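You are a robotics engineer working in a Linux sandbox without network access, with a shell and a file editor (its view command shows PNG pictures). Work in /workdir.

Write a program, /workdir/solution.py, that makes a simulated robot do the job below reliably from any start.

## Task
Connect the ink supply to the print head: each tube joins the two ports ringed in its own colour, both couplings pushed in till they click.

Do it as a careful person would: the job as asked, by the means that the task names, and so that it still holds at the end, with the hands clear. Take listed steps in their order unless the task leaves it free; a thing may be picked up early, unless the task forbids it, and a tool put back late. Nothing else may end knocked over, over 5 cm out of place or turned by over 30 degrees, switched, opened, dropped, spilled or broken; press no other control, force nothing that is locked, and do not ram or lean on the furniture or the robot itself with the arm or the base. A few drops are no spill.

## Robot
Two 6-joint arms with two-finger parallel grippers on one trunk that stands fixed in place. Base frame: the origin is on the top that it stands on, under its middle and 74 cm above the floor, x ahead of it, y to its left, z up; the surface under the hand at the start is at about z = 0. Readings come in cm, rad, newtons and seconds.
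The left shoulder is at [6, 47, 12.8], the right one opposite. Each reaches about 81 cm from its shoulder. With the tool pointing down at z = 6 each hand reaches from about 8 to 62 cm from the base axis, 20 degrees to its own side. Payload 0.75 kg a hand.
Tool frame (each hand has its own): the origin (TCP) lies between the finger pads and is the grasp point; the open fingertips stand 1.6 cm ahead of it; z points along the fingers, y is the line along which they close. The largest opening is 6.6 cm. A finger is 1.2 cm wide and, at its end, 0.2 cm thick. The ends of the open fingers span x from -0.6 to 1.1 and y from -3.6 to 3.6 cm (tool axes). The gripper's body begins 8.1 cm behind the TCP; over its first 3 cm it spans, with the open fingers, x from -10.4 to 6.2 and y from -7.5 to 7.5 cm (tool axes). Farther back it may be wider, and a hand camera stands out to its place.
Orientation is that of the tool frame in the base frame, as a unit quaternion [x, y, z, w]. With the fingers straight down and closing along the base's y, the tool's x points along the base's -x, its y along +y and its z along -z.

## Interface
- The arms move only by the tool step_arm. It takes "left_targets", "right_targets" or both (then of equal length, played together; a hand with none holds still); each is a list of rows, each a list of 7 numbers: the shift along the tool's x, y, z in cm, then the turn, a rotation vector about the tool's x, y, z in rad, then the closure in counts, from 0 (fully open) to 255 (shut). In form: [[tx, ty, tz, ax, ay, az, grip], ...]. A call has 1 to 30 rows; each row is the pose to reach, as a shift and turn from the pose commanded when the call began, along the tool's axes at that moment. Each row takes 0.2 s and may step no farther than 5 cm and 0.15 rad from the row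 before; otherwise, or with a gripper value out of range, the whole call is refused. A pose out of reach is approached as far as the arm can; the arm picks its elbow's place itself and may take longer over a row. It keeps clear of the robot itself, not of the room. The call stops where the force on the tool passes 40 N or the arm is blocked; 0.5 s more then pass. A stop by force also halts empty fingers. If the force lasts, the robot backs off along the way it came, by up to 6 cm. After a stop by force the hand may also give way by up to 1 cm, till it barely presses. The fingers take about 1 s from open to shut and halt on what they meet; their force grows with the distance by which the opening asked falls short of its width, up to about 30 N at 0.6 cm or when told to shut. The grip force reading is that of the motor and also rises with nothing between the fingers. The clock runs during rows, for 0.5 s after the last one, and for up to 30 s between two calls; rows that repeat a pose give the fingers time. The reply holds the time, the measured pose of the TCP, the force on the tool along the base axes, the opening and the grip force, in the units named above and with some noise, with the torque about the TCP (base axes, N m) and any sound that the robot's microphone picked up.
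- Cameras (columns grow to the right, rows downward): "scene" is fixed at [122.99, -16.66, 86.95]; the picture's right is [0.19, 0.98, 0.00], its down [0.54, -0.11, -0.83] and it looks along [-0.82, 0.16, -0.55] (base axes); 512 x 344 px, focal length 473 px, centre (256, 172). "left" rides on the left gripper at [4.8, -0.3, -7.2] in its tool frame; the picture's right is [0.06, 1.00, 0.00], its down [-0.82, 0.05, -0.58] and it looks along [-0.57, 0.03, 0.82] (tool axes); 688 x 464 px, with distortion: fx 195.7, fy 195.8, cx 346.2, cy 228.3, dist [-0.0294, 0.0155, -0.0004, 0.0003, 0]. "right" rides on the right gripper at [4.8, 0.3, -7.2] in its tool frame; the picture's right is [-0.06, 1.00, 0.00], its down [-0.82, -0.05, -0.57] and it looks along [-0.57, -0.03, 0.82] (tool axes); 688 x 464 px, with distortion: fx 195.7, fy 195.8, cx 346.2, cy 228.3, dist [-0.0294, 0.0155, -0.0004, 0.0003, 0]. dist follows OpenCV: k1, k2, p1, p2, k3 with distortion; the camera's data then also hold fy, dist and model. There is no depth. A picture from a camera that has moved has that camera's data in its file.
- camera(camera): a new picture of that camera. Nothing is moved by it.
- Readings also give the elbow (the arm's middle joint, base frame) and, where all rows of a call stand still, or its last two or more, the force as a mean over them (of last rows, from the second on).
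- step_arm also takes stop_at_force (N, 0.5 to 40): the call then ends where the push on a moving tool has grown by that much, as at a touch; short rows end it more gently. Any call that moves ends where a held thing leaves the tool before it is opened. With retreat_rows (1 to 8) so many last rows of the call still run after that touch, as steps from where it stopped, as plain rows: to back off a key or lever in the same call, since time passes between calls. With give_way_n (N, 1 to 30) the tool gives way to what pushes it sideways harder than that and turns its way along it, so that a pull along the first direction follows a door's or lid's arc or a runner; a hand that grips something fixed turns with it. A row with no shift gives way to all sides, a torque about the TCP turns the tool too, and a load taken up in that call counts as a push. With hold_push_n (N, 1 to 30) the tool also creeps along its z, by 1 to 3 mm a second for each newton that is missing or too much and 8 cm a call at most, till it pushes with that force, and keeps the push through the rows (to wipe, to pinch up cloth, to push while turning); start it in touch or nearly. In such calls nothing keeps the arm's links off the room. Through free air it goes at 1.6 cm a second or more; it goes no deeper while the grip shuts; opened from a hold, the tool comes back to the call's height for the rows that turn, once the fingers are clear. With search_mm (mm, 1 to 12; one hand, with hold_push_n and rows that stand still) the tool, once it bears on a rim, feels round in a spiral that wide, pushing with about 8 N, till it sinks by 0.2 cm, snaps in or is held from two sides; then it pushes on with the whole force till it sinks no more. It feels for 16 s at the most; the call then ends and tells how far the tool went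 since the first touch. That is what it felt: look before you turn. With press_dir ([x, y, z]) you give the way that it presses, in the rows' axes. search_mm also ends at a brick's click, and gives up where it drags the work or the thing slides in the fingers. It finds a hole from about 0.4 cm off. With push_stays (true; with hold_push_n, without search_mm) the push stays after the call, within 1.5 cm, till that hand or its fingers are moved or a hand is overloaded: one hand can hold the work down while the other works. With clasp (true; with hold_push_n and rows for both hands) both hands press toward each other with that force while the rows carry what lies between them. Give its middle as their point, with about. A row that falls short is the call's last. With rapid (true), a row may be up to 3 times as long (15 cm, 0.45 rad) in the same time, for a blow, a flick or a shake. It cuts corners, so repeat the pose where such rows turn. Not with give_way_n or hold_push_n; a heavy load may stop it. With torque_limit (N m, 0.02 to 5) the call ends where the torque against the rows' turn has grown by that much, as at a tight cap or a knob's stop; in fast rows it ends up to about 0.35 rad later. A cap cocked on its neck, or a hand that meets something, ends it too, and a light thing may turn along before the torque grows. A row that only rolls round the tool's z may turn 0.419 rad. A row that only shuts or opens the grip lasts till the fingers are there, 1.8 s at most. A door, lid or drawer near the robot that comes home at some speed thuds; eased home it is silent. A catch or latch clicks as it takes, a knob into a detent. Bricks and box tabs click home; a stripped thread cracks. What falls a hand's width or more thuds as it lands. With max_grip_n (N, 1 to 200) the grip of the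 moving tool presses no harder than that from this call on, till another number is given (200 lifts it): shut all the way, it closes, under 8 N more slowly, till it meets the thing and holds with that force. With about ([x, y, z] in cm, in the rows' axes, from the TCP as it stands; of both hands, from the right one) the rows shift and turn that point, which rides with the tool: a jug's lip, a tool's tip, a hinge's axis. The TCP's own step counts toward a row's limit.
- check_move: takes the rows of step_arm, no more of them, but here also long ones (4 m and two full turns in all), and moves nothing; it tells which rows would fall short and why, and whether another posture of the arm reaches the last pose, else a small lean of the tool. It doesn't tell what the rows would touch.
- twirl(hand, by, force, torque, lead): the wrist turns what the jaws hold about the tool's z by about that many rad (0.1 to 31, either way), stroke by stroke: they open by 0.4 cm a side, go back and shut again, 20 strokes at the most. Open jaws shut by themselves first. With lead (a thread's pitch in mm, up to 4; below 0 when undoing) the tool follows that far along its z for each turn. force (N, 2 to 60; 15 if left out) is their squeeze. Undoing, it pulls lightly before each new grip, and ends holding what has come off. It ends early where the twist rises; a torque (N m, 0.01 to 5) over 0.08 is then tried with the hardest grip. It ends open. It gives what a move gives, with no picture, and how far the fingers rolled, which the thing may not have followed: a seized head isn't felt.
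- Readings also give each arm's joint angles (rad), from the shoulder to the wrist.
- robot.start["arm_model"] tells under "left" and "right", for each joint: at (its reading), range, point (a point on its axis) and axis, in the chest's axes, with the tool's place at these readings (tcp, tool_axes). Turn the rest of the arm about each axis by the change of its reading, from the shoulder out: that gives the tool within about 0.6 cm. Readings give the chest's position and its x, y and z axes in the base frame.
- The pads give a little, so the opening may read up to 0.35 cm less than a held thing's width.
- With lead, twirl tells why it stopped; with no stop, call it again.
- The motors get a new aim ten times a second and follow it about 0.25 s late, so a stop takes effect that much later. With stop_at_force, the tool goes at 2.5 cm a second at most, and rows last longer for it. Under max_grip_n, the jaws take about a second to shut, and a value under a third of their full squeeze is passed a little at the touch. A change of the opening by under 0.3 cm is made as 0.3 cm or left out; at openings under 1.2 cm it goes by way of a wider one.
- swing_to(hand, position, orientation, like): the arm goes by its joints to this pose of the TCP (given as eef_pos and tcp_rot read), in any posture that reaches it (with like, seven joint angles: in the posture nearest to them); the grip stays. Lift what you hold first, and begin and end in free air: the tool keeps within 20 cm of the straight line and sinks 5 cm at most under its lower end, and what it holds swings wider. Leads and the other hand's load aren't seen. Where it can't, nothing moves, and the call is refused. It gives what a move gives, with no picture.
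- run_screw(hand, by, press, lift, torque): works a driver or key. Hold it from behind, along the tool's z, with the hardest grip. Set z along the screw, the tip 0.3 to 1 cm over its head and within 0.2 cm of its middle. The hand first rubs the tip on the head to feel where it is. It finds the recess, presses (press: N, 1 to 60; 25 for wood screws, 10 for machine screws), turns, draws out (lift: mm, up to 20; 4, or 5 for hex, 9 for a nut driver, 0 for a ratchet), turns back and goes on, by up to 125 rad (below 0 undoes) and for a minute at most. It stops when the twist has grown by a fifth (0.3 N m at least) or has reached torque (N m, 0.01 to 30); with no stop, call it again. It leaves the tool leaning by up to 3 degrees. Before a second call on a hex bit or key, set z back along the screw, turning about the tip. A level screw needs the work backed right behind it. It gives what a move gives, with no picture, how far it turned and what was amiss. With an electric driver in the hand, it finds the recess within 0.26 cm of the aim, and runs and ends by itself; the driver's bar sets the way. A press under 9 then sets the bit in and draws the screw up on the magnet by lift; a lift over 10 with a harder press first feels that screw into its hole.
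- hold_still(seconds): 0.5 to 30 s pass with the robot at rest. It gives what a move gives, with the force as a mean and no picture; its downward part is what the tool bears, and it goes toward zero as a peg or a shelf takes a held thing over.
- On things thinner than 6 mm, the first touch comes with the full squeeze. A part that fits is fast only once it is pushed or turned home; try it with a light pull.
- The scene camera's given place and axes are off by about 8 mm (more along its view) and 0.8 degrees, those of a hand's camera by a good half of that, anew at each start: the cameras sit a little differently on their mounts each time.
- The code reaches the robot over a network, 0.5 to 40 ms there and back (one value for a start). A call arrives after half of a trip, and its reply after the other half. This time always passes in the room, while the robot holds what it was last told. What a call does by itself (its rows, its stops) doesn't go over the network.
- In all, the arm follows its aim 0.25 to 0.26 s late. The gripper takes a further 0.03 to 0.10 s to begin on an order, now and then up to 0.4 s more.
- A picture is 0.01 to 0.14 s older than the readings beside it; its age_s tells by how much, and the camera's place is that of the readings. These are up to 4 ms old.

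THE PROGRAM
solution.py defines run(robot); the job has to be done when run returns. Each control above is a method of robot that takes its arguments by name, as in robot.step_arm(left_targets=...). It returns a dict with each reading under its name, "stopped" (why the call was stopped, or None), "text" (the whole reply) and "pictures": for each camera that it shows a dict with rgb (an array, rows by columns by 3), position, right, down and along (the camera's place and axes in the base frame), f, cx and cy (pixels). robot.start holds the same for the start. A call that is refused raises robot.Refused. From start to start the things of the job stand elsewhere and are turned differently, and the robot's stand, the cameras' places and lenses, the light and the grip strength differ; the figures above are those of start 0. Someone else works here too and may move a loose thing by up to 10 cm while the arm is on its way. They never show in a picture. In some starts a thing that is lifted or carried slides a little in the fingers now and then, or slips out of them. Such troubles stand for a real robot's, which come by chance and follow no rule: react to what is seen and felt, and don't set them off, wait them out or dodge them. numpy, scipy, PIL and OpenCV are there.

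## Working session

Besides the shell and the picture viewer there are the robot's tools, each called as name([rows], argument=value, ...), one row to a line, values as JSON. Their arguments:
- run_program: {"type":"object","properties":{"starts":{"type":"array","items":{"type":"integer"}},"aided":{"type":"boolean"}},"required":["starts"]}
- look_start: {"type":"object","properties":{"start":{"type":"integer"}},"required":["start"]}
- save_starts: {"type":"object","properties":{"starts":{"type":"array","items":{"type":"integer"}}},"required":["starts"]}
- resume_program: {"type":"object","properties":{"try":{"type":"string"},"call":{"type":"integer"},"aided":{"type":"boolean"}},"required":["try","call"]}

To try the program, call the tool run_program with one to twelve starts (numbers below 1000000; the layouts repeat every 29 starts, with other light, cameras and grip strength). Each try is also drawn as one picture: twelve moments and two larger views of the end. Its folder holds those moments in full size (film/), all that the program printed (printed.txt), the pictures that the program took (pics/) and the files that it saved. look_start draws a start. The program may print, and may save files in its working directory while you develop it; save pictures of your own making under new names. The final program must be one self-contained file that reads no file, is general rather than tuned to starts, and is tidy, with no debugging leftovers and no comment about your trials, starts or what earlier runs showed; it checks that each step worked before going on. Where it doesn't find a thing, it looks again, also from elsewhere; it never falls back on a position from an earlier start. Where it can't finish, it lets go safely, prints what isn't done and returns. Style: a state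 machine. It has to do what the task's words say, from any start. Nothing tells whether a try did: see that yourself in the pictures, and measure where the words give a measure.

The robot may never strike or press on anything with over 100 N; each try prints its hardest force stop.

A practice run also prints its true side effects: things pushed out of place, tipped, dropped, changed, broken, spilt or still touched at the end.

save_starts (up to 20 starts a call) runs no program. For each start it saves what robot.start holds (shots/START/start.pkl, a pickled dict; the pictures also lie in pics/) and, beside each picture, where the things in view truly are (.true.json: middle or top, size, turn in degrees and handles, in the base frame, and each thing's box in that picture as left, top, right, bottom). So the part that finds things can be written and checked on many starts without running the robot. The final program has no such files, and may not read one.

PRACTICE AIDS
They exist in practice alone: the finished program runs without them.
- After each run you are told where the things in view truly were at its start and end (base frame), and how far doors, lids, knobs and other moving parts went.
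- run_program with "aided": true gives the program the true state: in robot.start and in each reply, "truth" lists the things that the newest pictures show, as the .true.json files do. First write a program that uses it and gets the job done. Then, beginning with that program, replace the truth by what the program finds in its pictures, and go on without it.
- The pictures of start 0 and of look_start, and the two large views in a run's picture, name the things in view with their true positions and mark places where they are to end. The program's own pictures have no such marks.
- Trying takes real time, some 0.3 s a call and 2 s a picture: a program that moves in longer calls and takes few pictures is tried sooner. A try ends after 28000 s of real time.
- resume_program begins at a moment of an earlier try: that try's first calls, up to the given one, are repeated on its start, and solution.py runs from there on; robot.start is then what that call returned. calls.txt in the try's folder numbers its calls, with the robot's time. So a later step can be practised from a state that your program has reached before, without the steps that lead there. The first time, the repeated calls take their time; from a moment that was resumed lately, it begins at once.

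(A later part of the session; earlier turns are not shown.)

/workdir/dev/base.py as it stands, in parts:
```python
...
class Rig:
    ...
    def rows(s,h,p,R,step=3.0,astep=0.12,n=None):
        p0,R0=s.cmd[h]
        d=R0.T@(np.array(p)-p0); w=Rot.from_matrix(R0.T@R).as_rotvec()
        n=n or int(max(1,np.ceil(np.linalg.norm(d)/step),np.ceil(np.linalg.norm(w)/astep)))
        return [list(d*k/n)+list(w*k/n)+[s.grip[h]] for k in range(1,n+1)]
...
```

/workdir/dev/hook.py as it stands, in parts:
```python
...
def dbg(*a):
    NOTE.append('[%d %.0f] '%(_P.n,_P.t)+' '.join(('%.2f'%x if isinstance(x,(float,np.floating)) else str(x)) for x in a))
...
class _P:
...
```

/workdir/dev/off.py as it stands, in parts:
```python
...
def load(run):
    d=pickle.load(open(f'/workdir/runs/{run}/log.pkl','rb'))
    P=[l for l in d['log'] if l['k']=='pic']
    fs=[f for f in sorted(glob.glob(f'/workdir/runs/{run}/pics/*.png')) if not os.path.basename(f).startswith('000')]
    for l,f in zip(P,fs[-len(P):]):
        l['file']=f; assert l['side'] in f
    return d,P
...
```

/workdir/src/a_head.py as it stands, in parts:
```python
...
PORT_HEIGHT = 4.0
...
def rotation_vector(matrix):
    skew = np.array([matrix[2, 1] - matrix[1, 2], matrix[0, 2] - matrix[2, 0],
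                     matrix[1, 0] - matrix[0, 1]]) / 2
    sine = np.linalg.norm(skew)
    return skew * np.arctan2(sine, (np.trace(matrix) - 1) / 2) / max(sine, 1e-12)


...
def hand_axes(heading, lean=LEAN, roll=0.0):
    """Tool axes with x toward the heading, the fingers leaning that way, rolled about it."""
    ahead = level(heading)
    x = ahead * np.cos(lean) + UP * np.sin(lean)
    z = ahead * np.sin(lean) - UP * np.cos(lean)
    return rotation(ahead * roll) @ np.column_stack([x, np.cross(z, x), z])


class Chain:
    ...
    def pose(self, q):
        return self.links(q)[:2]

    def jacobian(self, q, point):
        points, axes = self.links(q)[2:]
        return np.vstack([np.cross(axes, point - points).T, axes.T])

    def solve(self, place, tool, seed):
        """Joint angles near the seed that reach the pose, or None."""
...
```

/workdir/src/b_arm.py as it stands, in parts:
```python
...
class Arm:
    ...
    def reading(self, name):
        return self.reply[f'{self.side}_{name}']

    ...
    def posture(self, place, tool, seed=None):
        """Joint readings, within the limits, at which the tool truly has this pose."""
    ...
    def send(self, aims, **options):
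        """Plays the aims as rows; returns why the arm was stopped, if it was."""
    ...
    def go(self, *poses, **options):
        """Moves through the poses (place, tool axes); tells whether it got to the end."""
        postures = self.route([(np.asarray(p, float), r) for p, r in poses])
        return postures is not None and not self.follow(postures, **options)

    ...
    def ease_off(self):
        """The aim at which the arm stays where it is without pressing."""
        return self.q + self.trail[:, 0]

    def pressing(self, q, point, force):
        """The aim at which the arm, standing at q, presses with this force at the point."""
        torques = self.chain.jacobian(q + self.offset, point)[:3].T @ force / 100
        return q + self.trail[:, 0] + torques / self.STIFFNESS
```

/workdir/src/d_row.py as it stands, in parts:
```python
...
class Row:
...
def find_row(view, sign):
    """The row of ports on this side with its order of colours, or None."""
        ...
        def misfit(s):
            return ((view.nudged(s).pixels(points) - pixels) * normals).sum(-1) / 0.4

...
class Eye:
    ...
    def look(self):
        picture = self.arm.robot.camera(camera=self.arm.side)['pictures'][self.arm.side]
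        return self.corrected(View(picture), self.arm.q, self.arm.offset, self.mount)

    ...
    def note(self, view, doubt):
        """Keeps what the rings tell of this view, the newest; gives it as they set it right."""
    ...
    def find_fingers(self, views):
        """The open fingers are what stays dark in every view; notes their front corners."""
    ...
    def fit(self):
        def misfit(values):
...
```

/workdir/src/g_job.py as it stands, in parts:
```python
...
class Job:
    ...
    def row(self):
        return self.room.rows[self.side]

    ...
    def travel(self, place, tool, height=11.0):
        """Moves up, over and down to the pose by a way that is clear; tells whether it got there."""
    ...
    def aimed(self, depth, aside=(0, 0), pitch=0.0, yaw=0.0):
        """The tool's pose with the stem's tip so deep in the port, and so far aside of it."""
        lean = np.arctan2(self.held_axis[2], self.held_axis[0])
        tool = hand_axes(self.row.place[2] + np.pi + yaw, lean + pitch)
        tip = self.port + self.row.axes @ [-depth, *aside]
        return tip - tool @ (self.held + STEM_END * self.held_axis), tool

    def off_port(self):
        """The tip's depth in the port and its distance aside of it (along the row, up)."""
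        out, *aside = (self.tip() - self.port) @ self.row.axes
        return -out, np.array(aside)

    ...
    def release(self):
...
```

```bash
cd /workdir && cat src/c_cam.py src/d_row.py src/e_map.py
```

```text
# ---------------------------------------------------------------- pictures

class View:
    """A picture with the place and axes of the camera that took it."""

    def __init__(self, picture, place=None, axes=None, image=None):
        self.picture = picture
        self.image = picture['rgb'].astype(np.float32) if image is None else image
        self.place = np.array(picture['position'], float) if place is None else place
        self.axes = axes if axes is not None else squared_up(
            np.column_stack([picture['right'], picture['down'], picture['along']]))
        self.focal = np.array([picture['f'], picture.get('fy', picture['f'])])
        self.centre = np.array([picture['cx'], picture['cy']])
        self.dist = np.array(picture.get('dist', np.zeros(5)), float)

    def at(self, place, axes):
        return View(self.picture, place, axes, self.image)

    def nudged(self, step):
        return self.at(self.place + step[:3], rotation(step[3:]) @ self.axes)

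    def _bend(self, x, y):
        k1, k2, p1, p2, k3 = self.dist
        r2 = np.minimum(x * x + y * y, 6.0)
        gain = 1 + r2 * (k1 + r2 * (k2 + r2 * k3))
        return np.stack([x * gain + 2 * p1 * x * y + p2 * (r2 + 2 * x * x),
                         y * gain + p1 * (r2 + 2 * y * y) + 2 * p2 * x * y], -1)

    def pixels(self, points):
        local = (points - self.place) @ self.axes
        depth = np.maximum(local[..., 2], 1e-3)
        return self._bend(local[..., 0] / depth, local[..., 1] / depth) * self.focal + self.centre

    def rays(self, pixels):
        goal = (np.asarray(pixels, float) - self.centre) / self.focal
        flat = goal.copy()
        for _ in range(10):
            flat += 0.8 * (goal - self._bend(flat[..., 0], flat[..., 1]))
        return np.concatenate([flat, np.ones_like(flat[..., :1])], -1) @ self.axes.T

    def on_plane(self, pixels, point, normal):
        rays = self.rays(pixels)
        return self.place + rays * ((point - self.place) @ normal / (rays @ normal))[..., None]

    def inside(self, pixels, border=3):
        return np.all((pixels > border) & (pixels < np.array(self.image.shape[1::-1]) - border), -1)


def sample(image, pixels):
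    grid = np.asarray(pixels, np.float32).reshape(-1, pixels.shape[-2], 2)
    values = cv2.remap(image, grid, None, cv2.INTER_LINEAR, borderMode=cv2.BORDER_REPLICATE)
    return values.reshape(pixels.shape[:-1] + image.shape[2:])


def gauss_newton(residuals, guess, prior, spread, rounds=6, soft=3.0):
    """Robust least squares with a Gaussian prior; also gives the data's information matrix."""
    guess = np.array(guess, float)
    for _ in range(rounds):
        error = residuals(guess)
        steps = np.diag(1e-4 * spread)
        slopes = np.column_stack([(residuals(guess + s) - error) / s.sum() for s in steps])
        weighted = slopes.T / (1 + (error / soft) ** 2)
        information = weighted @ slopes
        guess -= np.linalg.solve(information + np.diag(spread ** -2.0),
                                 weighted @ error + (guess - prior) / spread ** 2)
    return guess, information


def table_colour(view):
    """The commonest colour of the table in the view."""
    x, y = np.meshgrid(np.arange(18, 46, 0.7), np.arange(-45, 45, 0.7))
    pixels = view.pixels(np.stack([x, y, 0 * x], -1))
    colours = sample(view.image, pixels)[view.inside(pixels)]
    r, g, b = colours.T
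    tan = (r > 1.05 * g) & (g > 1.08 * b) & (b > 0.35 * r) & (r > 70)
    return np.median(colours[tan], 0) if tan.sum() > 20 else np.array([190.0, 150.0, 112.0])


def past(value, low, high):
    return np.clip((value - low) / (high - low), 0, 1)


def hue_scores(rgb, table):
    """For each tube colour, how surely each pixel has it (0 to 1), judged against the table."""
    r, g, b = np.moveaxis(np.log((rgb + 12) / (table + 12)), -1, 0)
    red, blue = r - g, b - g
    headroom = np.minimum(np.log(267 / (table[..., 2] + 12)), 0.7).clip(0.2)
    grey = past(red, 0.14, 0.02) * past(red, -0.48, -0.34) * past(blue, 0.58, 0.44)
    return {
        'blue': past(red, -0.36, -0.62) * past(blue, 0.14, 0.28),
        'pink': past(red, 0.20, 0.48) * past(blue, 0.20, 0.42),
        'yellow': np.maximum(past(blue, -0.26, -0.56) * past(red, -0.42, -0.26) * past(red, 0.22, 0.08),
                             past(red + blue, -0.26, -0.42) * past(blue, -0.06, -0.14) * past(r, -0.05, 0.02)),
        'green': past(red, -0.26, -0.52) * past(blue, 0.16, 0.02),
        'white': grey * past(b / headroom, 0.35, 0.75) * past(r, -0.12, -0.02),
        'black': grey * past(blue, -0.08, 0.04) * past((r + g) / 2, -0.32, -0.66),
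    }


# ---------------------------------------------------------------- the ports

class Row:
    """Six ports in a line on an upright face; out is the face's normal."""

    PITCHES = (3.8, 4.5)

    def __init__(self, place, pitch, colours):
        self.pitch, self.colours = pitch, colours
        self.half_length = 2.5 * pitch + 3.2
        self.put(place)

    def put(self, place):
        self.place = np.array(place, float)
        self.middle = np.array([place[0], place[1], PORT_HEIGHT])
        self.axes = rotation(UP * place[2])
        self.out, self.along = self.axes.T[:2]
        self.ports = self.middle + np.outer(np.arange(6) - 2.5, self.along) * self.pitch

    def port(self, colour):
        return self.ports[self.colours.index(colour)]

    def local(self, points):
        return (points - self.middle) @ self.axes

    def hides(self, points, eye):
        """Whether the box covers these points of the table, or hides them from the eye."""
        points, eye = self.local(points), self.local(eye)
        share = eye[0] / np.maximum(eye[0] - points[..., 0], 1e-6)
        crossing = eye[1] + share * (points[..., 1] - eye[1])
        beside = np.minimum(np.abs(crossing), np.abs(points[..., 1])) > self.half_length + 0.5
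        return (points[..., 0] < 0) & ~beside

    def circle(self, count):
        angles = np.linspace(0, 2 * np.pi, count, endpoint=False)
        return np.outer(np.cos(angles), self.along) + np.outer(np.sin(angles), UP)


def coloured_discs(view):
    """Round coloured patches that could be rings: (colour, pixel, place, apparent scale)."""
    discs = []
    scores = hue_scores(cv2.GaussianBlur(view.image, (0, 0), 0.6), table_colour(view))
    for colour in COLOURS[:4]:
        mask = (scores[colour] > 0.35).astype(np.uint8)
        for contour in cv2.findContours(mask, cv2.RETR_EXTERNAL, cv2.CHAIN_APPROX_NONE)[0]:
            if cv2.contourArea(contour) < 60:
                continue
            pixel, sizes, _ = cv2.fitEllipse(contour)
            if abs(cv2.contourArea(contour) / (np.pi * sizes[0] * sizes[1] / 4) - 1) > 0.08:
                continue
            place = view.on_plane(np.array(pixel), UP * PORT_HEIGHT, UP)
            rim = view.on_plane(contour[:, 0].astype(float), place, level(0))
            extent = np.ptp(rim, axis=0)[1:] / (2 * RING_RADIUS)
            if np.all(np.abs(np.log(extent + 1e-6)) < 0.42):
                discs.append((colour, np.array(pixel), place, extent[0]))
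    return discs


def ring_look(view, row, place):
    """How ring-like the face looks about this place, and how light it is there."""
    radii = np.linspace(0, 1.2 * RING_RADIUS, 13)
    pixels = view.pixels(place + radii[:, None, None] * row.circle(16))
    if not view.inside(pixels).all():
        return 0.0, 0.0
    light = np.log(sample(view.image, pixels).mean(-1) + 12)
    return light.mean(1).std() / (light.std(1).mean() + 0.03), light[5:9].mean()


def find_row(view, sign):
    """The row of ports on this side with its order of colours, or None."""
    discs = coloured_discs(view)
    best = None
    for group in itertools.product(*([d for d in discs if d[0] == c] for c in COLOURS[:4])):
        colours, pixels, places, scales = map(np.array, zip(*sorted(group, key=lambda d: d[2][1])))
        gaps = np.diff(places[:, 1]) * 2 / (scales[1:] + scales[:-1])
        for pitch in Row.PITCHES:
            slots = np.r_[0, np.cumsum(np.round(gaps / pitch))].astype(int)
            if len(set(slots)) < 4 or slots.max() > 5 or sign * places[:, 1].mean() < 0:
                continue
            ports = places.mean(0) + np.outer((slots - slots.mean()) * pitch, level(np.pi / 2))
            step, _ = gauss_newton(lambda s: (view.nudged(s).pixels(ports) - pixels).ravel() / 0.5,
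                                   np.zeros(6), 0, np.array([2.0] * 3 + [0.07] * 3), soft=20)
            error = np.abs(view.nudged(step).pixels(ports) - pixels).max()
            cost = error + 20 * abs(np.log(gaps.sum() / (pitch * slots.max())))
            if error < 2 and (best is None or cost < best[0]):
                best = cost, view.nudged(step), ports[0], pitch, dict(zip(slots, map(str, colours)))
    if best is None:
        return None
    _, seen, first, pitch, known = best
    choices = []
    for start in range(max(known) - 5, 1):
        row = Row([first[0], first[1] + (start + 2.5) * pitch, 0], pitch,
                  [known.get(start + i) for i in range(6)])
        plain = [i for i in range(6) if row.colours[i] is None]
        looks = [ring_look(seen, row, row.ports[i]) for i in plain]
        if looks[0][1] < looks[1][1]:
            plain.reverse()
        row.colours[plain[0]], row.colours[plain[1]] = 'white', 'black'
        choices.append((min(look[0] for look in looks), row))
    likeness, row = max(choices, key=lambda choice: choice[0])
    dbg('row', [round(float(c[0]), 2) for c in choices], best[0], row.pitch, row.colours)  #dbg
    return row if likeness > 0.7 else None


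def ring_edges(view, row, reach):
    """Points of the rings' rims, with the pixels where they are seen and the normals there."""
    circle = row.circle(32)

    def ring(scale, shift=0):
        return row.ports[:, None] + scale * RING_RADIUS * np.roll(circle, shift, 0)

    pixels = view.pixels(ring(1))
    tangent = view.pixels(ring(1, -1)) - view.pixels(ring(1, 1))
    normal = tangent[..., ::-1] * [1, -1] / (np.linalg.norm(tangent, axis=-1, keepdims=True) + 1e-9)
    normal *= np.sign(((pixels - view.pixels(row.ports)[:, None]) * normal).sum(-1))[..., None]
    steps = np.arange(-reach, reach + 0.01, 0.25)
    profile = sample(view.image, pixels[:, :, None] + steps[:, None] * normal[:, :, None])
    inner, outer = (np.median(sample(view.image, view.pixels(ring(s))), 1) for s in (0.65, 1.25))
    contrast = np.linalg.norm(inner - outer, axis=-1) + 1e-6
    share = np.einsum('rpsc,rc->rps', profile - outer[:, None, None],
                      (inner - outer) / contrast[:, None] ** 2)
    good = ((np.abs(share[..., :4].mean(-1) - 1) < 0.3) & (np.abs(share[..., -4:].mean(-1)) < 0.3)
            & view.inside(pixels, reach + 1) & (contrast[:, None] > 40)
            & np.isin(row.colours, COLOURS[:4])[:, None])
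    after = np.argmax(share < 0.5, -1).clip(1)[..., None]
    high, low = (np.take_along_axis(share, k, -1)[..., 0] for k in (after - 1, after))
    shift = steps[after[..., 0] - 1] + 0.25 * (high - 0.5) / np.maximum(high - low, 1e-3)
    return ring(1)[good], (pixels + shift[..., None] * normal)[good], normal[good]


def sight_row(view, row, doubt):
    """The view set right by the rings in it and that fit's information matrix, or None."""
    spread = doubt * np.array([1.0] * 3 + [0.05] * 3)
    step = np.zeros(6)
    if doubt > 0.5:
        expected = dict(zip(row.colours, view.pixels(row.ports)))
        found = {}
        for colour, pixel, _, _ in coloured_discs(view):
            if np.linalg.norm(pixel - expected[colour]) < np.linalg.norm(
                    found.get(colour, expected[colour] + 45) - expected[colour]):
                found[colour] = pixel
        if len(found) < 2:
            return None
        ports, pixels = np.array([row.port(c) for c in found]), np.array(list(found.values()))
        step, _ = gauss_newton(lambda s: (view.nudged(s).pixels(ports) - pixels).ravel() / 1.5,
                               step, 0, spread, soft=10)
    for reach in (5, 3.5, 2.5):
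        points, pixels, normals = ring_edges(view.nudged(step), row, reach)
        if len(points) < 24:
            return None

        def misfit(s):
            return ((view.nudged(s).pixels(points) - pixels) * normals).sum(-1) / 0.4

        step, information = gauss_newton(misfit, step, 0, spread, rounds=3)
    if np.median(np.abs(misfit(step))) > 1.2:
        return None
    return view.nudged(step), information


# ---------------------------------------------------------------- hand and eye

class Eye:
    """An arm's camera.  It fits the joints' offsets, its own mount and its row's place."""

    FINGER_CORNERS = np.array([[0.85, -3.3, 1.58], [0.85, 3.3, 1.58]])

    def __init__(self, arm):
        self.arm, self.row = arm, None
        self.mount = np.zeros(6)
        self.sightings, self.corners, self.fingers = [], None, None

    def look(self):
        picture = self.arm.robot.camera(camera=self.arm.side)['pictures'][self.arm.side]
        return self.corrected(View(picture), self.arm.q, self.arm.offset, self.mount)

    def corrected(self, raw, q, offset, mount):
        place, tool = self.arm.chain.pose(q)
        true_place, true_tool = self.arm.chain.pose(q + offset)
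        return raw.at(true_place + true_tool @ (tool.T @ (raw.place - place) + mount[:3]),
                      true_tool @ rotation(mount[3:]) @ tool.T @ raw.axes)

    def note(self, view, doubt):
        """Keeps what the rings tell of this view, the newest; gives it as they set it right."""
        sighting = sight_row(view, self.row, doubt)
        if sighting is None:
            return None
        seen, information = sighting
        play = np.diag([0.08] * 3 + [0.003] * 3) ** 2
        weight = information @ np.linalg.inv(np.eye(6) + play @ information)
        values, vectors = np.linalg.eigh((weight + weight.T) / 2)
        into_row = np.kron(np.eye(2), self.row.axes)
        self.sightings.append((View(view.picture, image=view.image[:1]), self.arm.q.copy(),
                               self.row.axes.T @ (seen.place - self.row.middle),
                               self.row.axes.T @ seen.axes,
                               (vectors * np.sqrt(values.clip(0))).T @ into_row))
        return seen

    def find_fingers(self, views):
        """The open fingers are what stays dark in every view; notes their front corners."""
        light = np.array([view.image.mean(-1) / table_colour(view).mean() for view in views])
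        brightest = cv2.GaussianBlur(light.max(0), (0, 0), 1.0)
        self.fingers = ndimage.binary_dilation(brightest < 0.62, iterations=3)
        usual = np.sort(light, 0)[len(views) // 2:].mean(0)
        place, tool = self.arm.pose()
        corners = []
        for expected, inward in zip(views[-1].pixels(place + self.FINGER_CORNERS @ tool.T), (1, -1)):
            grid = expected + np.stack(np.meshgrid(*[np.arange(-36, 36, 0.25)] * 2), -1)
            patch = sample(usual, grid)
            dark = patch < (np.percentile(patch, 3) + np.percentile(patch, 85)) / 2
            labels = ndimage.label(dark)[0]
            finger = grid[labels == np.bincount(labels[dark]).argmax()]
            reach = finger @ [0.6 * inward, -0.8]
            corners.append(finger[reach > reach.max() - 0.3].mean(0))
        self.corners = np.array(corners)

    def fit(self):
        def misfit(values):
            row = Row(values[12:], self.row.pitch, self.row.colours)
            errors = []
            for raw, q, place, axes, weight in self.sightings:
                view = self.corrected(raw, q, values[:6], values[6:12])
                errors.append(weight @ np.r_[row.axes.T @ (view.place - row.middle) - place,
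                                             rotation_vector(row.axes.T @ view.axes @ axes.T)])
            if self.corners is not None:
                tcp, tool = self.arm.chain.pose(q + values[:6])
                errors.append((view.pixels(tcp + self.FINGER_CORNERS @ tool.T)
                               - self.corners).ravel() / 0.6)
            return np.concatenate(errors)

        guess = np.r_[self.arm.offset, self.mount, self.row.place]
        spread = np.r_[[0.025] * 3, [0.06] * 3, [0.4] * 3, [0.007] * 3, 5, 5, 0.05]
        values, _ = gauss_newton(misfit, guess, np.r_[np.zeros(12), guess[12:14], 0], spread,
                                 rounds=4, soft=4)
        self.arm.offset, self.mount = values[:6], values[6:12]
        self.row.put(values[12:])
        self.misfit = misfit(values)  #dbg


# ---------------------------------------------------------------- the couplings

def patch(along, across, step=0.15):
    """Points that fill a rectangle, and its mirror image, in a coupling's own axes."""
    a, b = np.meshgrid(np.arange(along[0], along[1] + 1e-6, step),
                       np.arange(across[0], across[1] + 1e-6, step))
    points = np.column_stack([a.ravel(), b.ravel()])
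    return np.vstack([points, points * [1, -1]])


def laid(points, poses):
    """The points, given in a coupling's axes, for each pose (x, y, heading)."""
    x, y, heading = (v[..., None] for v in np.moveaxis(np.asarray(poses, float), -1, 0))
    a, b = points.T
    return np.stack([x + a * np.cos(heading) - b * np.sin(heading),
                     y + a * np.sin(heading) + b * np.cos(heading)], -1)


class Plan:
    """What a view shows of a level plane, as seen from straight above."""

    STEP = 0.125
    BODY = patch((-1.15, 1.15), (0.1, 0.55))
    FLANKS = patch((-1.2, 1.2), (0.85, 1.3))
    ENDS = np.vstack([patch((1.4, 2.0), (0.35, 0.65)), patch((-2.3, -1.7), (0.6, 0.75))])
    AHEAD = patch((2.4, 3.6), (0.1, 0.4), 0.3)
    COLLAR = patch((-1.9, -1.45), (0.05, 0.2))
    TUBE = patch((-3.8, -2.3), (0.05, 0.2))

    def __init__(self, view, fingers, room, height=BODY_RADIUS):
        reach = min(1.25 * (view.place[2] - height) + 2, 32)
        self.view, self.height = view, height
        self.origin = view.place[:2] - reach
        steps = np.arange(0, 2 * reach, self.STEP)
        x, y = np.meshgrid(self.origin[0] + steps, self.origin[1] + steps)
        points = np.stack([x, y, np.full_like(x, height)], -1)
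        pixels = view.pixels(points)
        self.seen = view.inside(pixels) & (np.linalg.norm(points - view.place, axis=-1)
                                           < 1.6 * (view.place[2] - height) + 1)
        self.seen[[0, -1]] = self.seen[:, [0, -1]] = False
        if fingers is not None:
            self.seen &= sample(fingers.astype(np.float32), pixels) < 0.5
        self.seen &= ~room.hides(points, view.place)
        self.rgb = sample(cv2.GaussianBlur(view.image, (0, 0), 0.5), pixels)
        r, g, b = np.moveaxis(np.log((self.rgb + 12) / (table_colour(view) + 12)), -1, 0)
        tan = self.seen & (np.abs(b - g) < 0.11) & (np.abs(r - g + 0.02) < 0.16) & (g > -0.8)
        self.bare = cv2.erode(tan.astype(np.uint8), np.ones((3, 3), np.uint8)).astype(np.float32)
        weight = cv2.blur(self.bare, (33, 33))[..., None]
        table = (cv2.blur(self.rgb * self.bare[..., None], (33, 33))
                 + 0.01 * table_colour(view)) / (weight + 0.01)
        # The floor is white and the robot black, too: keep to the table and to slim things.
        self.top = np.zeros(self.seen.shape, np.uint8)
        tan_points = cv2.findNonZero(cv2.erode(self.bare, self.disc(0.4)))
        if tan_points is not None:
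            cv2.fillConvexPoly(self.top, cv2.convexHull(tan_points), 1)
        self.top = cv2.dilate(self.top, self.disc(0.4))
        self.scores = {colour: (score * self.seen * self.top).astype(np.float32)
                       for colour, score in hue_scores(self.rgb, table).items()}
        black = cv2.morphologyEx(self.scores['black'], cv2.MORPH_CLOSE, self.disc(0.3))
        wide = cv2.morphologyEx(black, cv2.MORPH_OPEN, self.disc(1.4))
        self.scores['black'] = black * (1 - cv2.dilate(wide, self.disc(0.8)))

    def disc(self, radius):
        return cv2.getStructuringElement(cv2.MORPH_ELLIPSE, (2 * int(radius / self.STEP) + 1,) * 2)

    def read(self, layer, points):
        return sample(np.asarray(layer, np.float32), (points - self.origin) / self.STEP)

    def likeness(self, colour, poses):
        """How much a coupling of this colour each pose looks like; a clear one gets about 1.5."""
        def mean(layer, points):
            return self.read(self.scores[layer], laid(points, poses)).mean(-1)

        collar = mean('white', self.COLLAR)
        if colour == 'black':
            collar -= past(collar, 0.3, 0.0)
        return (mean(colour, self.BODY) - 0.9 * mean(colour, self.FLANKS)
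                - 0.4 * mean(colour, self.ENDS) - 0.3 * mean(colour, self.AHEAD)
                + 0.4 * collar + 0.3 * mean(colour, self.TUBE))

    def couplings(self, colour):
        """The couplings of this colour in full view, as (likeness, pose), the likeliest first."""
        fill = cv2.GaussianBlur(self.scores[colour], (0, 0), 0.45 / self.STEP)
        core = (fill > 0.55) & (fill - cv2.GaussianBlur(fill, (0, 0), 1.3 / self.STEP) > 0.2)
        labels, count = ndimage.label(core)
        found = []
        for label in range(1, count + 1):
            spot = self.origin + np.argwhere(labels == label).mean(0)[::-1] * self.STEP
            headings = np.arange(0, 2 * np.pi, np.pi / 12)
            poses = np.array([[*(spot + slide * level(h)[:2]), h]
                              for h in headings for slide in (-0.3, 0, 0.4, 0.8)])
            for size in (1, 1, 0.5, 0.25, 0.12):
                best = poses[np.argmax(self.likeness(colour, poses))]
                poses = best + size * np.array(list(itertools.product(
                    (-0.2, 0, 0.2), (-0.2, 0, 0.2), (-0.1, -0.05, 0, 0.05, 0.1))))
            likeness = float(self.likeness(colour, best[None])[0])
            whole = self.read(self.seen, laid(np.vstack([self.BODY, self.COLLAR]), best)).mean()
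            if likeness > 0.75 and whole > 0.97:
                found.append((likeness, best))
        found.sort(key=lambda item: -item[0])
        return [item for i, item in enumerate(found)
                if all(np.linalg.norm(item[1][:2] - pose[:2]) > 4 for _, pose in found[:i])]

    def clutter(self, colour, points):
        """How much of other tubes lies at the points, and which of them show the table top."""
        others = np.max([score for c, score in self.scores.items() if c != colour], 0)
        return self.read(others, points), self.read(self.seen * self.top, points) > 0.9


def front_edge(view, middle, ahead):
    """How far a held coupling sits ahead of where its middle is thought to be, or None."""
    across = np.cross(UP, ahead)
    sides = np.array([-0.5, -0.42, -0.34, 0.34, 0.42, 0.5])
    steps = np.arange(-2.6, 2.6, 0.025)
    surface = np.outer(sides, across) + np.outer(np.sqrt(BODY_RADIUS ** 2 - sides ** 2), UP)
    strips = np.log(sample(view.image, view.pixels(
        middle + surface[:, None] + np.outer(steps, ahead))) + 12)
    change = np.linalg.norm(ndimage.gaussian_filter1d(strips, 2.5, axis=1, order=1), axis=-1)
    edge = np.minimum(change[:3].mean(0), change[3:].mean(0))
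    inner = ndimage.uniform_filter1d(edge, 24)
    shifts = np.arange(-1.0, 1.0, 0.025)
    score = (np.interp(shifts + BODY_HALF, steps, edge)
             + 0.5 * np.interp(shifts - BODY_HALF, steps, ndimage.maximum_filter1d(edge, 9))
             - 2 * np.interp(shifts + BODY_HALF - 0.5, steps, inner))
    dbg('edge', shifts[score.argmax()], score.max() * 100)  #dbg
    return shifts[score.argmax()] if score.max() > 0.01 else None
```

```bash
cd /workdir && cat build.sh dev/hook.py dev/off.py; ls dev runs; cat runs/015_start5/notes.txt | cut -c1-260 | head -90
```

```text
#!/bin/bash
# build.sh dev [limit] | final
cd /workdir
if [ "$1" = final ]; then cat src/*.py | grep -v '#dbg$' > solution.py
else cat src/*.py $3 dev/hook.py | sed "s/^LIMIT=.*/LIMIT=${2:-1500}/" > solution.py; fi
python3 -m py_compile solution.py && wc -l solution.py


# ---- dev hook
import pickle as _pk, time as _t
np.set_printoptions(precision=2, suppress=True, linewidth=220)
class _Stop(BaseException): pass
LIMIT=1500
LOG=[]; NOTE=[]
def trace(arm):
    r=arm.reply
    LOG.append(dict(k='step',side=arm.side,q=arm.q.copy(),aim=arm.aim.copy(),read={k:v for k,v in r.items() if k not in('pictures','truth','text')},text=[l for l in r['text'].split('\n') if not l.startswith(('left','right','time','chest'))]))
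def dbg(*a):
    NOTE.append('[%d %.0f] '%(_P.n,_P.t)+' '.join(('%.2f'%x if isinstance(x,(float,np.floating)) else str(x)) for x in a))
def truth_of(col,near,T=None):
    T=T or _P.truth
    if not T: return ''
    k=[np.array(k) for t in T if t['name']==col+' ink tube' for k in t['corners']]
    if not k: return ''
    k=min(k,key=lambda k:np.linalg.norm(k-near))
    c=[t for t in T if t['name']==col+' coupling' and np.linalg.norm(np.array(t['centre'])-k)<3]
    return 'T %s %s'%((c[0]['centre'],c[0]['tilt']) if c else '',k)
def truth_now(job): return truth_of(job.colour,job.port)
class _P:
    n=0;t=0;truth=None
    def __init__(s,r): s.r=r; s.start=r.start; s.Refused=r.Refused; s.last=r.start
    def __getattr__(s,name):
        def f(**kw):
            _P.n+=1
            if _P.t>LIMIT: raise _Stop()
            o=getattr(s.r,name)(**kw)
            if name=='camera':
                p=o['pictures'][kw['camera']]
                _P.truth=o.get('truth')
                LOG.append(dict(k='pic',n=_P.n,side=kw['camera'],pic={k:v for k,v in p.items() if k!='rgb'},truth=o.get('truth'),read={k:v for k,v in s.last.items() if k not in('pictures','truth','text')}))
            elif 'time' in o: s.last=o;_P.t=o['time'];_P.truth=o.get('truth') or _P.truth
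            return o
        return f
_run=run
def run(robot):
    t0=_t.time();c0=_t.process_time()
    try: _run(_P(robot))
    except _Stop: pass
    finally:
        _pk.dump(dict(log=LOG,start={k:v for k,v in robot.start.items() if k!='pictures'}),open('log.pkl','wb'))
        open('notes.txt','w').write('\n'.join(NOTE)+'\n')
        print('calls',_P.n,'sim',_P.t,'real %.0f cpu %.0f'%(_t.time()-t0,_t.process_time()-c0))
import pickle,types,sys,glob,json,os
import numpy as np,cv2
from PIL import Image
np.set_printoptions(precision=2,suppress=True,linewidth=220)
G={'dbg':lambda *a:print('   ',*a) if G.get('V') else None,'trace':lambda a:None}
for f in sorted(glob.glob('/workdir/src/*.py')): exec(compile(open(f).read(),f,'exec'),G)
globals().update({k:v for k,v in G.items() if not k.startswith('__')})
def load(run):
    d=pickle.load(open(f'/workdir/runs/{run}/log.pkl','rb'))
    P=[l for l in d['log'] if l['k']=='pic']
    fs=[f for f in sorted(glob.glob(f'/workdir/runs/{run}/pics/*.png')) if not os.path.basename(f).startswith('000')]
    for l,f in zip(P,fs[-len(P):]):
        l['file']=f; assert l['side'] in f
    return d,P
def pic(l): return dict(l['pic'],rgb=np.array(Image.open(l['file']).convert('RGB')))
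class Fake:
    def __init__(s,d): s.start=d['start']
    def camera(s,camera): return {'pictures':{camera:pic(s.l)}}
def look(eye,l):
    eye.arm.read(l['read']);eye.arm.robot.l=l
    return eye.look()
dev:
am11.py
an1.py
an2.py
an3.py
an4.py
an5.py
base.py
base2.py
e1.py
e2.py
e3.py
e4.py
e5.py
hook.py
kin.py
lay.py
mont.py
off.py
scn.py
scn2.py
t1.py
t2.py
t3.py
t4.py
t5.py
t6.py
tri.py
vis.py
x1.py
x2.py

runs:
003_start11
004_start11
004_start28
005_start11
006_start11
007_start11
008_start11
009_start11
010_start11
011_start11
012_start11
013_start0
013_start12
013_start21
013_start8
014_start21
015_start11
015_start12
015_start5
[0 0] STATE calibrate left None
[3 4] row [3.58] 1.42 3.80 ['pink', 'black', 'white', 'blue', 'green', 'yellow']
[17 22] calib 8 [-0.09  0.06 -0.33  1.2   2.12 -0.76] [ 0.37  0.04 -0.64] [15.26 14.88 -0.01] 0.91
[24 30] row [2.51, 0.31] 0.73 4.50 ['black', 'blue', 'pink', 'yellow', 'white', 'green']
[38 47] calib 8 [ 0.06 -0.03 -0.37 -1.6  -1.59  0.57] [-0.    0.23 -0.  ] [ 16.93 -16.7   -0.  ] 0.58
[42 50] STATE make_order right None
[42 50] order [] ['blue', 'white', 'green', 'black', 'pink', 'yellow'] {('left', 'blue'): array([25.92, 33.92,  1.6 ]), ('left', 'pink'): array([34.71, 23.17,  1.48]), ('left', 'yellow'): array([37.8 , 30.71,  1.67]), ('left', 'white'): array([31.32, 43.06,  1
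[42 50] STATE choose right None
[42 50] STATE find right blue
[44 52] found [ 27.28 -18.68   4.74]
[44 52] STATE pick right blue
[46 56] close [ 27.36 -18.57   4.71] [ 0.08  0.11 -0.02] [0.08]
[48 59] touch [-0.07 -0.12  0.01] stopped in row 6 (right hand): the force on the tool changed by as muc [4.0, 7.3, 0.5]
[50 61] took 0.01 1.25 32.80
[51 61] edge 0.10 12.91
[51 61] held [-0.28 -0.    0.97] [ 0.81 -0.    0.58] T  [ 26.3 -16.5   0.7]
[52 63] STATE carry right blue
[55 68] edge 0.05 14.57
[55 68] sight [-0.01  0.01  0.05] 0.05 -1.53 [-0.13  0.08] T  [ 21.7 -23.4   4.1]
[55 68] STATE enter right blue
[56 69] near -0.60 [0.02 0.12] [ 4.13 -0.09 -1.96  0.02 -5.97  9.08  2.17 11.76  6.65  4.34  3.4   2.65]
[57 70] near -0.42 [0.1  0.13] [ 4.13 -0.09 -1.73  0.02 -6.07 10.54  2.17 11.76  6.65  4.34  3.41  2.67]
[58 72] near -0.28 [0.03 0.05] [ 4.13 -0.09 -1.45  0.02 -6.07  9.81  2.17 11.76  6.65  4.34  3.41  2.66]
[59 73] entry [0 0] 0.03 [-0.01 -0.03] [13.7, 7.8, -6.8] T  [ 20.2 -23.4   4.2]
[59 73] STATE enter right blue
[61 75] near -0.67 [0.06 0.27] [ 3.28  0.37 -1.52  0.22 -5.97  7.23  2.2  11.49  6.62  4.19  3.37  2.34]
[62 76] near -0.46 [0.05 0.21] [ 3.28  0.37 -1.73  0.22 -5.61  6.69  2.2  11.49  6.59  4.19  3.32  2.52]
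[63 77] entry [0.  0.2] 0.01 [-0.02  0.23] [12.3, 7.5, -4.6] T  [ 20.2 -23.4   4.4]
[63 77] STATE enter right blue
[65 80] near -0.65 [-0.03 -0.18] [ 3.69  1.18 -2.35  1.44 -5.75  6.43  2.32 11.28  6.24  3.36  2.99  2.58]
[66 81] near -0.52 [-0.03 -0.13] [ 4.68  1.18 -2.51  1.44 -5.75  6.43  2.46 11.28  6.21  3.36  2.99  2.58]
[67 82] near -0.28 [ 0.08 -0.12] [ 4.43  1.18 -2.31  1.44 -5.5   6.27  2.43 11.28  6.23  3.36  2.96  2.55]
[68 83] entry [ 0.  -0.2] 0.14 [ 0.05 -0.04] [10.2, 4.8, -1.5] T  [ 20.1 -23.3   4.2]
[68 83] STATE enter right blue
[70 86] near -0.67 [0.09 0.5 ] [ 3.6   0.83 -2.31  0.83 -4.8   5.48  2.68 11.07  6.29  2.9   3.27  2.68]
[71 87] near -0.47 [-0.    0.37] [ 4.01  0.83 -2.62  0.83 -4.36  5.48  2.73 11.08  6.25  2.9   3.21  2.68]
[72 88] entry [0.  0.4] -0.01 [0.04 0.43] [11.4, 6.3, -4.5] T  [ 20.2 -23.3   4.6]
[72 88] STATE enter right blue
[74 90] near -0.69 [-0.09 -0.36] [ 3.67  1.51 -2.41  1.35 -4.89  3.29  3.01 10.96  5.94  2.73  3.11  2.89]
[75 91] near -0.44 [-0.03 -0.43] [ 4.27  1.51 -2.86  1.35 -4.68  6.02  3.08 10.96  5.88  2.73  3.08  3.35]
[76 92] entry [ 0.  -0.4] -0.00 [ 0.02 -0.41] [12.9, 6.7, -3.1] T  [ 20.2 -23.3   3.8]
[76 92] STATE enter right blue
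[78 95] near -0.74 [0.22 0.05] [ 4.6   0.93 -2.84  0.64 -3.66  8.39  3.1  11.13  6.23  2.78  3.28  3.48]
[79 96] near -0.41 [0.13 0.08] [ 4.62  1.62 -3.13  0.64 -4.34  8.35  3.1  11.04  6.2   2.78  3.36  3.48]
[80 97] near -0.23 [0.19 0.02] [ 4.52  1.62 -3.25  0.74 -4.42  8.35  3.09 11.04  6.19  2.79  3.36  3.48]
[81 98] entry [0.2 0. ] 0.15 [ 0.04 -0.04] [11.5, 5.2, -3.8] T  [ 20.1 -23.3   4.2]
[81 98] STATE enter right blue
[83 100] near -0.69 [-0.12 -0.05] [ 3.37  0.98 -2.53  1.01 -4.26  6.95  3.12 11.04  6.12  2.78  3.23  3.42]
[84 102] near -0.47 [-0.16  0.01] [ 3.37  0.9  -2.38  0.63 -4.26  6.95  3.12 11.05  6.13  2.73  3.23  3.42]
[85 103] entry [-0.2  0. ] 0.10 [-0.13  0.05] [12.5, 6.7, -5.7] T  [ 20.1 -23.5   4.3]
[85 103] STATE enter right blue
[85 103] STATE lay_back right blue
[86 104] spot [ 30.34 -18.27   4.89] 0.22
[90 112] STATE find right blue
[92 116] found [ 29.55 -22.21   4.36]
[92 116] STATE pick right blue
[94 120] close [ 29.66 -22.12   4.34] [ 0.12  0.08 -0.03] [0.09]
[96 123] touch [-0.14 -0.04  0.02] stopped in row 7 (right hand): the force on the tool changed by as muc [-3.1, -5.1, 0.3]
[98 125] took 0.02 1.25 33.30
[99 125] edge -0.07 14.78
[99 125] held [-0.27  0.    0.98] [0.82 0.   0.58] T  [ 29.3 -19.9   1.3]
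[100 126] STATE carry right blue
[103 131] edge 0.03 18.09
[103 131] sight [-0.02  0.03  0.01] 0.03 -1.57 [-0.14  0.02] T  [ 21.8 -23.4   4.5]
[103 131] STATE enter right blue
[104 132] near -0.73 [0.06 0.05] [ -2.03  -6.92   8.53   2.3  -14.42  -1.26   3.14  11.62   5.71   2.72   2.89   3.48]
[105 134] near -0.51 [0.05 0.08] [ -1.68  -5.76   8.4    2.3  -13.86  -0.96   3.14  11.62   5.71   2.72   2.89   3.46]
[106 135] near -0.26 [-0.05 -0.05] [ -1.68  -5.76   7.68   2.3  -13.86  -1.08   3.14  11.62   5.7    2.72   2.89   3.45]
[107 136] entry [0 0] 0.11 [0.   0.13] [10.4, 6.0, 0.0] T  [ 20.1 -23.3   4.7]
[107 136] STATE enter right blue
[109 138] near -0.68 [-0.    0.33] [ -1.66  -6.26   7.51   2.51 -14.2   -2.99   3.09  11.37   5.77   2.78   3.03   3.2 ]
[110 139] near -0.44 [-0.04  0.17] [ -1.66  -6.26   6.61   1.75 -13.5   -2.91   3.09  11.37   5.74   2.74   2.99   3.19]
[111 140] entry [0.  0.2] 0.08 [-0.01  0.16] [11.0, 8.1, -5.1] T  [ 20.1 -23.4   4.7]
[111 140] STATE enter right blue
[113 143] near -0.69 [-0.06 -0.16] [ -0.73  -5.29   4.35   1.9  -11.19  -1.85   3.1   11.18   5.76   2.64   3.09   3.24]
[114 144] near -0.42 [-0.08 -0.26] [ -0.82  -5.29   4.35   1.9  -11.19  -1.85   3.09  11.18   5.76   2.64   3.09   3.24]
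[115 145] near -0.24 [-0.05 -0.25] [ -0.8   -5.29   4.35   1.9  -11.19  -1.49   3.09  11.18   5.76   2.64   3.09   3.27]
[116 146] entry [ 0.  -0.2] 0.02 [-0.05 -0.17] [12.7, 6.2, -1.6] T  [ 20.2 -23.4   4.3]
[116 146] STATE enter right blue
[118 148] near -0.70 [-0.01  0.52] [ -0.53  -4.84   4.06   2.18 -10.25  -1.58   3.07  11.13   5.86   2.63   3.17   3.15]
[119 150] near -0.46 [0.04 0.42] [ -0.78  -4.84   4.46   2.29 -10.43  -1.58   3.06  11.13   5.88   2.64   3.18   3.15]
[120 151] entry [0.  0.4] 0.03 [-0.04  0.45] [10.2, 6.2, -3.3] T  [ 20.2 -23.3   4.9]
[120 151] STATE enter right blue
[122 153] near -0.70 [ 0.02 -0.4 ] [ 0.46 -5.98  4.16  1.75 -9.64 -1.25  2.96 11.22  6.05  2.62  3.24  3.15]
[123 154] near -0.46 [-0.1  -0.37] [  1.12  -5.97   4.01   1.75 -10.63  -1.25   3.    11.21   6.04   2.62   3.31   3.15]
[124 155] near -0.25 [-0.02 -0.31] [  1.16  -5.73   4.32   1.75 -10.63  -1.23   3.    11.2    6.05   2.62   3.31   3.15]
[125 156] entry [ 0.  -0.4] 0.02 [-0.06 -0.38] [11.7, 4.7, -1.3] T  [ 20.2 -23.4   4.1]
[125 156] STATE enter right blue
[127 159] near -0.61 [0.19 0.07] [  1.42  -3.88   2.79   1.33 -10.11  -0.77   2.93  11.21   6.08   2.61   3.32   3.05]
[128 160] near -0.48 [0.2  0.02] [  1.54  -3.88   2.91   1.33 -10.16  -0.77   2.93  11.21   6.09   2.61   3.33   3.05]
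```

```bash
cd /workdir && grep -E "STATE|entry|push|held|sweep|style|spot|took|NO WAY" runs/015_start12/notes.txt | cut -c1-200 | head -50; echo; grep -E "STATE|entry|push|held|sweep|style|spot|took|NO WAY" runs/015_start11/notes.txt | grep -v "STATE enter" | cut -c1-200 | head -40; python3 - <<'E'
import pickle
d=pickle.load(open('/workdir/runs/015_start11/log.pkl','rb'))
P=[l for l in d['log'] if l['k']=='pic']
for t in P[-1]['truth']: print(t)
E
```

```text
[0 0] STATE calibrate left None
[42 49] STATE make_order right None
[42 49] STATE choose right None
[42 49] STATE find right blue
[44 51] STATE shift right blue
[46 55] style [ 30. -24.] (False, 2.1636363636363636)
[46 55] spot [ 25.58 -26.73   4.35] 0.80
[50 60] took -0.03 1.27 33.20
[55 66] STATE find right blue
[57 69] STATE choose right blue
[57 69] STATE find right green
[59 70] STATE shift right green
[61 74] style [ 15. -24.] (False, 2.1636363636363636)
[61 74] spot [ 28.17 -15.66   4.79] 0.56
[65 79] took 0.07 1.48 32.80
[70 85] STATE find right green
[72 89] STATE choose right green
[72 89] STATE find right white
[74 91] STATE choose right white
[75 93] STATE find left blue
[77 95] STATE shift left blue
[79 99] style [30. 16.] (False, 2.309090909090909)
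[79 99] spot [26.06 24.06  1.54] 0.35
[83 104] took -0.21 1.25 33.00
[88 110] STATE find left blue
[90 114] STATE choose left blue
[90 114] STATE find left white
[92 115] STATE sweep left white
[92 115] sweep 2.10 [16.33 27.26  4.  ] -0.45
[92 115] sweep 2.10 [16.33 27.26  4.  ] -0.45
[92 115] STATE choose left white
[92 115] STATE find left white
[94 117] STATE sweep left white
[94 117] sweep 2.10 [16.32 27.24  4.  ] -0.45
[94 117] sweep 2.10 [16.32 27.24  4.  ] -0.45
[94 117] STATE choose left white
[94 117] STATE find left white
[96 118] STATE sweep left white
[96 118] sweep 2.13 [16.35 27.25  4.  ] -0.44
[96 118] sweep 2.13 [16.35 27.25  4.  ] -0.43
[96 118] STATE choose left white
[96 118] STATE find left white
[98 119] STATE sweep left white
[98 119] sweep 2.12 [16.35 27.26  4.  ] -0.44
[98 119] sweep 2.12 [16.35 27.26  4.  ] -0.44
[98 119] STATE choose left white
[98 119] STATE find left white
[100 121] STATE sweep left white
[100 121] sweep 2.12 [16.34 27.28  4.  ] -0.45
[100 121] sweep 2.12 [16.34 27.28  4.  ] -0.45

[0 0] STATE calibrate left None
[42 50] STATE make_order right None
[42 50] STATE choose right None
[42 50] STATE find right blue
[44 51] STATE shift right blue
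[46 56] style [ 30. -16.] (False, 2.309090909090909)
[46 56] spot [ 27.04 -23.93   4.89] 0.58
[50 61] took -0.06 1.23 33.10
[55 66] STATE find right blue
[57 71] STATE choose right blue
[57 71] STATE find right white
[59 72] STATE shift right white
[61 76] style [15. -8.] (False, 2.4545454545454546)
[61 76] spot [ 28.61 -14.03   5.13] 1.35
[65 81] took 0.08 1.26 32.40
[70 87] STATE find right white
[72 92] STATE choose right white
[73 94] STATE find left white
[75 96] STATE sweep left white
[75 96] sweep 3.94 [17.33 34.44  4.  ] -1.58
[75 96] sweep 3.94 [17.33 34.44  4.  ] -1.59
[75 96] STATE choose left white
[75 96] STATE find left white
[77 98] STATE sweep left white
[77 98] sweep 3.91 [17.3  34.48  4.  ] -1.61
[77 98] sweep 3.91 [17.3  34.48  4.  ] -1.62
[77 98] STATE choose left white
[77 98] STATE find left white
[79 99] STATE sweep left white
[79 99] sweep 3.95 [17.34 34.47  4.  ] -1.58
[79 99] sweep 3.95 [17.34 34.47  4.  ] -1.60
[79 99] STATE choose left white
[79 99] STATE find left white
[81 100] STATE sweep left white
[81 100] sweep 3.94 [17.34 34.5   4.  ] -1.59
[81 100] sweep 3.94 [17.34 34.5   4.  ] -1.61
[81 100] STATE choose left white
[81 100] STATE find left white
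[83 102] STATE sweep left white
[83 102] sweep 3.92 [17.31 34.46  4.  ] -1.60
{'name': 'yellow ink tube', 'centre': [42.1, -1.0, 0.3], 'corners': [[42.2, -25.2, 0.7], [42.2, -25.2, 0.7], [42.2, 23.2, 0.7], [42.2, 23.2, 0.7]], 'top_z': 0.7}
{'name': 'yellow coupling', 'centre': [42.2, -27.2, 0.7], 'size': [1.4, 1.4, 4.4], 'yaw': -180.0, 'tilt': 90, 'foot_top_z': [0.0, 1.4]}
{'name': 'yellow coupling', 'centre': [42.2, 25.3, 0.7], 'size': [1.4, 1.4, 4.4], 'yaw': 0.0, 'tilt': 90, 'foot_top_z': [0.0, 1.4]}
{'name': 'black ink tube', 'centre': [38.0, -2.1, 0.3], 'corners': [[37.9, -26.3, 0.7], [37.9, -26.3, 0.7], [38.3, 22.1, 0.7], [38.3, 22.1, 0.7]], 'top_z': 0.7}
{'name': 'black coupling', 'centre': [37.9, -28.4, 0.7], 'size': [1.4, 1.4, 4.4], 'yaw': 180.0, 'tilt': 90, 'foot_top_z': [0.0, 1.4]}
{'name': 'black coupling', 'centre': [38.3, 24.2, 0.7], 'size': [1.4, 1.4, 4.4], 'yaw': -1.0, 'tilt': 90, 'foot_top_z': [0.0, 1.4]}
{'name': 'green ink tube', 'centre': [35.8, 10.9, 0.3], 'corners': [[34.9, -13.2, 0.7], [36.7, 35.1, 0.7], [36.7, 35.1, 0.7], [34.9, -13.2, 0.7]], 'top_z': 0.7}
{'name': 'green coupling', 'centre': [34.8, -15.3, 0.7], 'size': [1.4, 1.4, 4.4], 'yaw': 178.0, 'tilt': 90, 'foot_top_z': [0.0, 1.4]}
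{'name': 'green coupling', 'centre': [36.7, 37.2, 0.7], 'size': [1.4, 1.4, 4.4], 'yaw': 179.0, 'tilt': 90, 'foot_top_z': [0.0, 1.4]}
{'name': 'pink ink tube', 'centre': [30.8, 4.7, 0.3], 'corners': [[30.6, -19.5, 0.7], [30.6, -19.5, 0.7], [30.8, 28.9, 0.7], [30.8, 28.9, 0.7]], 'top_z': 0.7}
{'name': 'pink coupling', 'centre': [30.6, -21.6, 0.7], 'size': [1.4, 1.4, 4.4], 'yaw': -2.0, 'tilt': 90, 'foot_top_z': [0.0, 1.4]}
{'name': 'pink coupling', 'centre': [30.8, 30.9, 0.7], 'size': [1.4, 1.4, 4.4], 'yaw': -180.0, 'tilt': 90, 'foot_top_z': [0.0, 1.4]}
{'name': 'white ink tube', 'centre': [25.3, 9.8, 1.1], 'corners': [[22.0, -10.0, 4.0], [26.7, -8.2, 3.0], [20.4, 33.0, 0.7], [20.4, 33.0, 0.7]], 'top_z': 4.0}
{'name': 'white coupling', 'centre': [20.0, -10.0, 4.0], 'size': [1.4, 1.4, 4.4], 'yaw': 85.0, 'tilt': 90, 'foot_top_z': [3.3, 4.8]}
{'name': 'white coupling', 'centre': [20.0, 35.0, 0.7], 'size': [1.4, 1.4, 4.4], 'yaw': 12.0, 'tilt': 90, 'foot_top_z': [-0.2, 1.6]}
{'name': 'blue ink tube', 'centre': [25.3, 2.2, 0.3], 'corners': [[26.7, -21.9, 0.7], [26.7, -21.9, 0.7], [26.0, 26.4, 0.7], [26.0, 26.4, 0.7]], 'top_z': 0.7}
```

```bash
cd /workdir && cat > dev/x3.py <<'E'

def truth_full(job):
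    T=_P.truth or []
    c=[t for t in T if t['name']==job.colour+' coupling']
    k=[np.array(k) for t in T if t['name']==job.colour+' ink tube' for k in t['corners']]
    if not c or not k: return ''
    c=min(c,key=lambda t:np.linalg.norm(np.array(t['centre'])-job.port)); k=min(k,key=lambda k:np.linalg.norm(k-job.port))
    return 'T %s tilt %s yaw %s ft %s end %s'%(c['centre'],c['tilt'],c['yaw'],c['foot_top_z'],k)
class Job(Job):
    def calibrate(self):
        side=self.side='right' if self.arms['left'].reading('eef_pos')[0]*100%2<1 else 'left'
        arm, eye, views = self.arm, self.eye, []
        other=self.arms['left' if side=='right' else 'right']
        other.go(([30,44*other.sign,22],hand_axes(np.pi,0.35)))
        self.travel([33,16*arm.sign,17], hand_axes(np.pi))
        views.append(eye.look()); eye.row = find_row(views[-1], arm.sign); eye.note(views[-1], 1.0); eye.fit()
        self.room.rows[side] = row = eye.row
        for out, along, z, turn in ((13, 3, 11, -0.7), (10, 8, 9, -0.2), (13, 4, 7, -1.0),(8, -8, 8, 0), (13, -6, 7, 0.9), (6.5, 6, 7, 0), (18, 6, 19, 0)):
            place = row.middle + row.axes @ [out, along * arm.sign, z - PORT_HEIGHT]
            if self.travel(place, hand_axes(np.pi + turn * arm.sign), height=0):
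                views.append(eye.look())
                if eye.note(views[-1], 1.0): eye.fit()
        eye.find_fingers(views); eye.fit()
        dbg('calib', side, len(eye.sightings), np.degrees(arm.offset), eye.mount[:3], row.place, eye.misfit.std())
        self.colour='white'; self.spent=0; self.clearing=False
        return self.find
    def choose(self): return None
    def shove(self,q,force):
        arm=self.arm
        J=arm.chain.jacobian(q+arm.offset,self.port)
        way=np.linalg.solve(J,np.r_[-self.row.out,0,0,0])
        return arm.pressing(q,self.port,-force*self.row.out)+arm.trail[:,1]*np.clip(way/0.004,-1,1)
    def log(self,*a):
        arm=self.arm
        dbg(*a,'|',*self.off_port(),np.degrees(rotation_vector(arm.pose()[1] @ self.aimed(0)[1].T)),arm.reading('contact_force'),'SNAP' if 'snap' in arm.reply['text'] else '',(arm.reply['stopped'] or '')[:60],truth_full(self))
    def near(self,aside):
        arm=self.arm
        if self.off_port()[0] > -1.0: arm.go(self.aimed(-1.3, aside))
        for depth in (-0.7, -0.45, -0.25):
            arm.go(self.aimed(depth, aside))
            if depth > -0.5 and np.abs(self.off_port()[1] - aside).max() < 0.06: break
        self.log('near',aside)
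    def enter(self):
        arm=self.arm
        for aside in [(0,0),(0.2,0),(0,0.2),(-0.2,0),(0,-0.2),(0.33,0),(0,-0.33),(0,0)]:
            aside=np.array(aside,float)
            self.near(aside)
            arm.go(self.aimed(0.0,aside),free=False); self.log('  at0')
            for f in (2,4,6):
                q=arm.posture(*self.aimed(max(self.off_port()[0],0),aside))
                arm.send([self.shove(q,f)]*2); self.log('  F',f)
                if 'snap' in arm.reply['text']: return self.pull
        for f in (8,10,12,14):
            q=arm.posture(*self.aimed(max(self.off_port()[0],0),aside))
            arm.send([self.shove(q,f)]*2); self.log('  F',f)
            if 'snap' in arm.reply['text']: return self.pull
        self.eye.look()
        return None
    def pull(self):
        arm=self.arm
        self.eye.look()
        arm.send([(arm.aim + arm.ease_off()) / 2, arm.ease_off()]); self.log('eased')
        for f in (-3,-6,-9):
            arm.send([arm.pressing(arm.q,self.port,-f*self.row.out)]*2); self.log('pull',f)
        self.release(); self.log('rel'); self.eye.look()
        return None
E
./build.sh dev 200 dev/x3.py
```

```text
1400 solution.py
```

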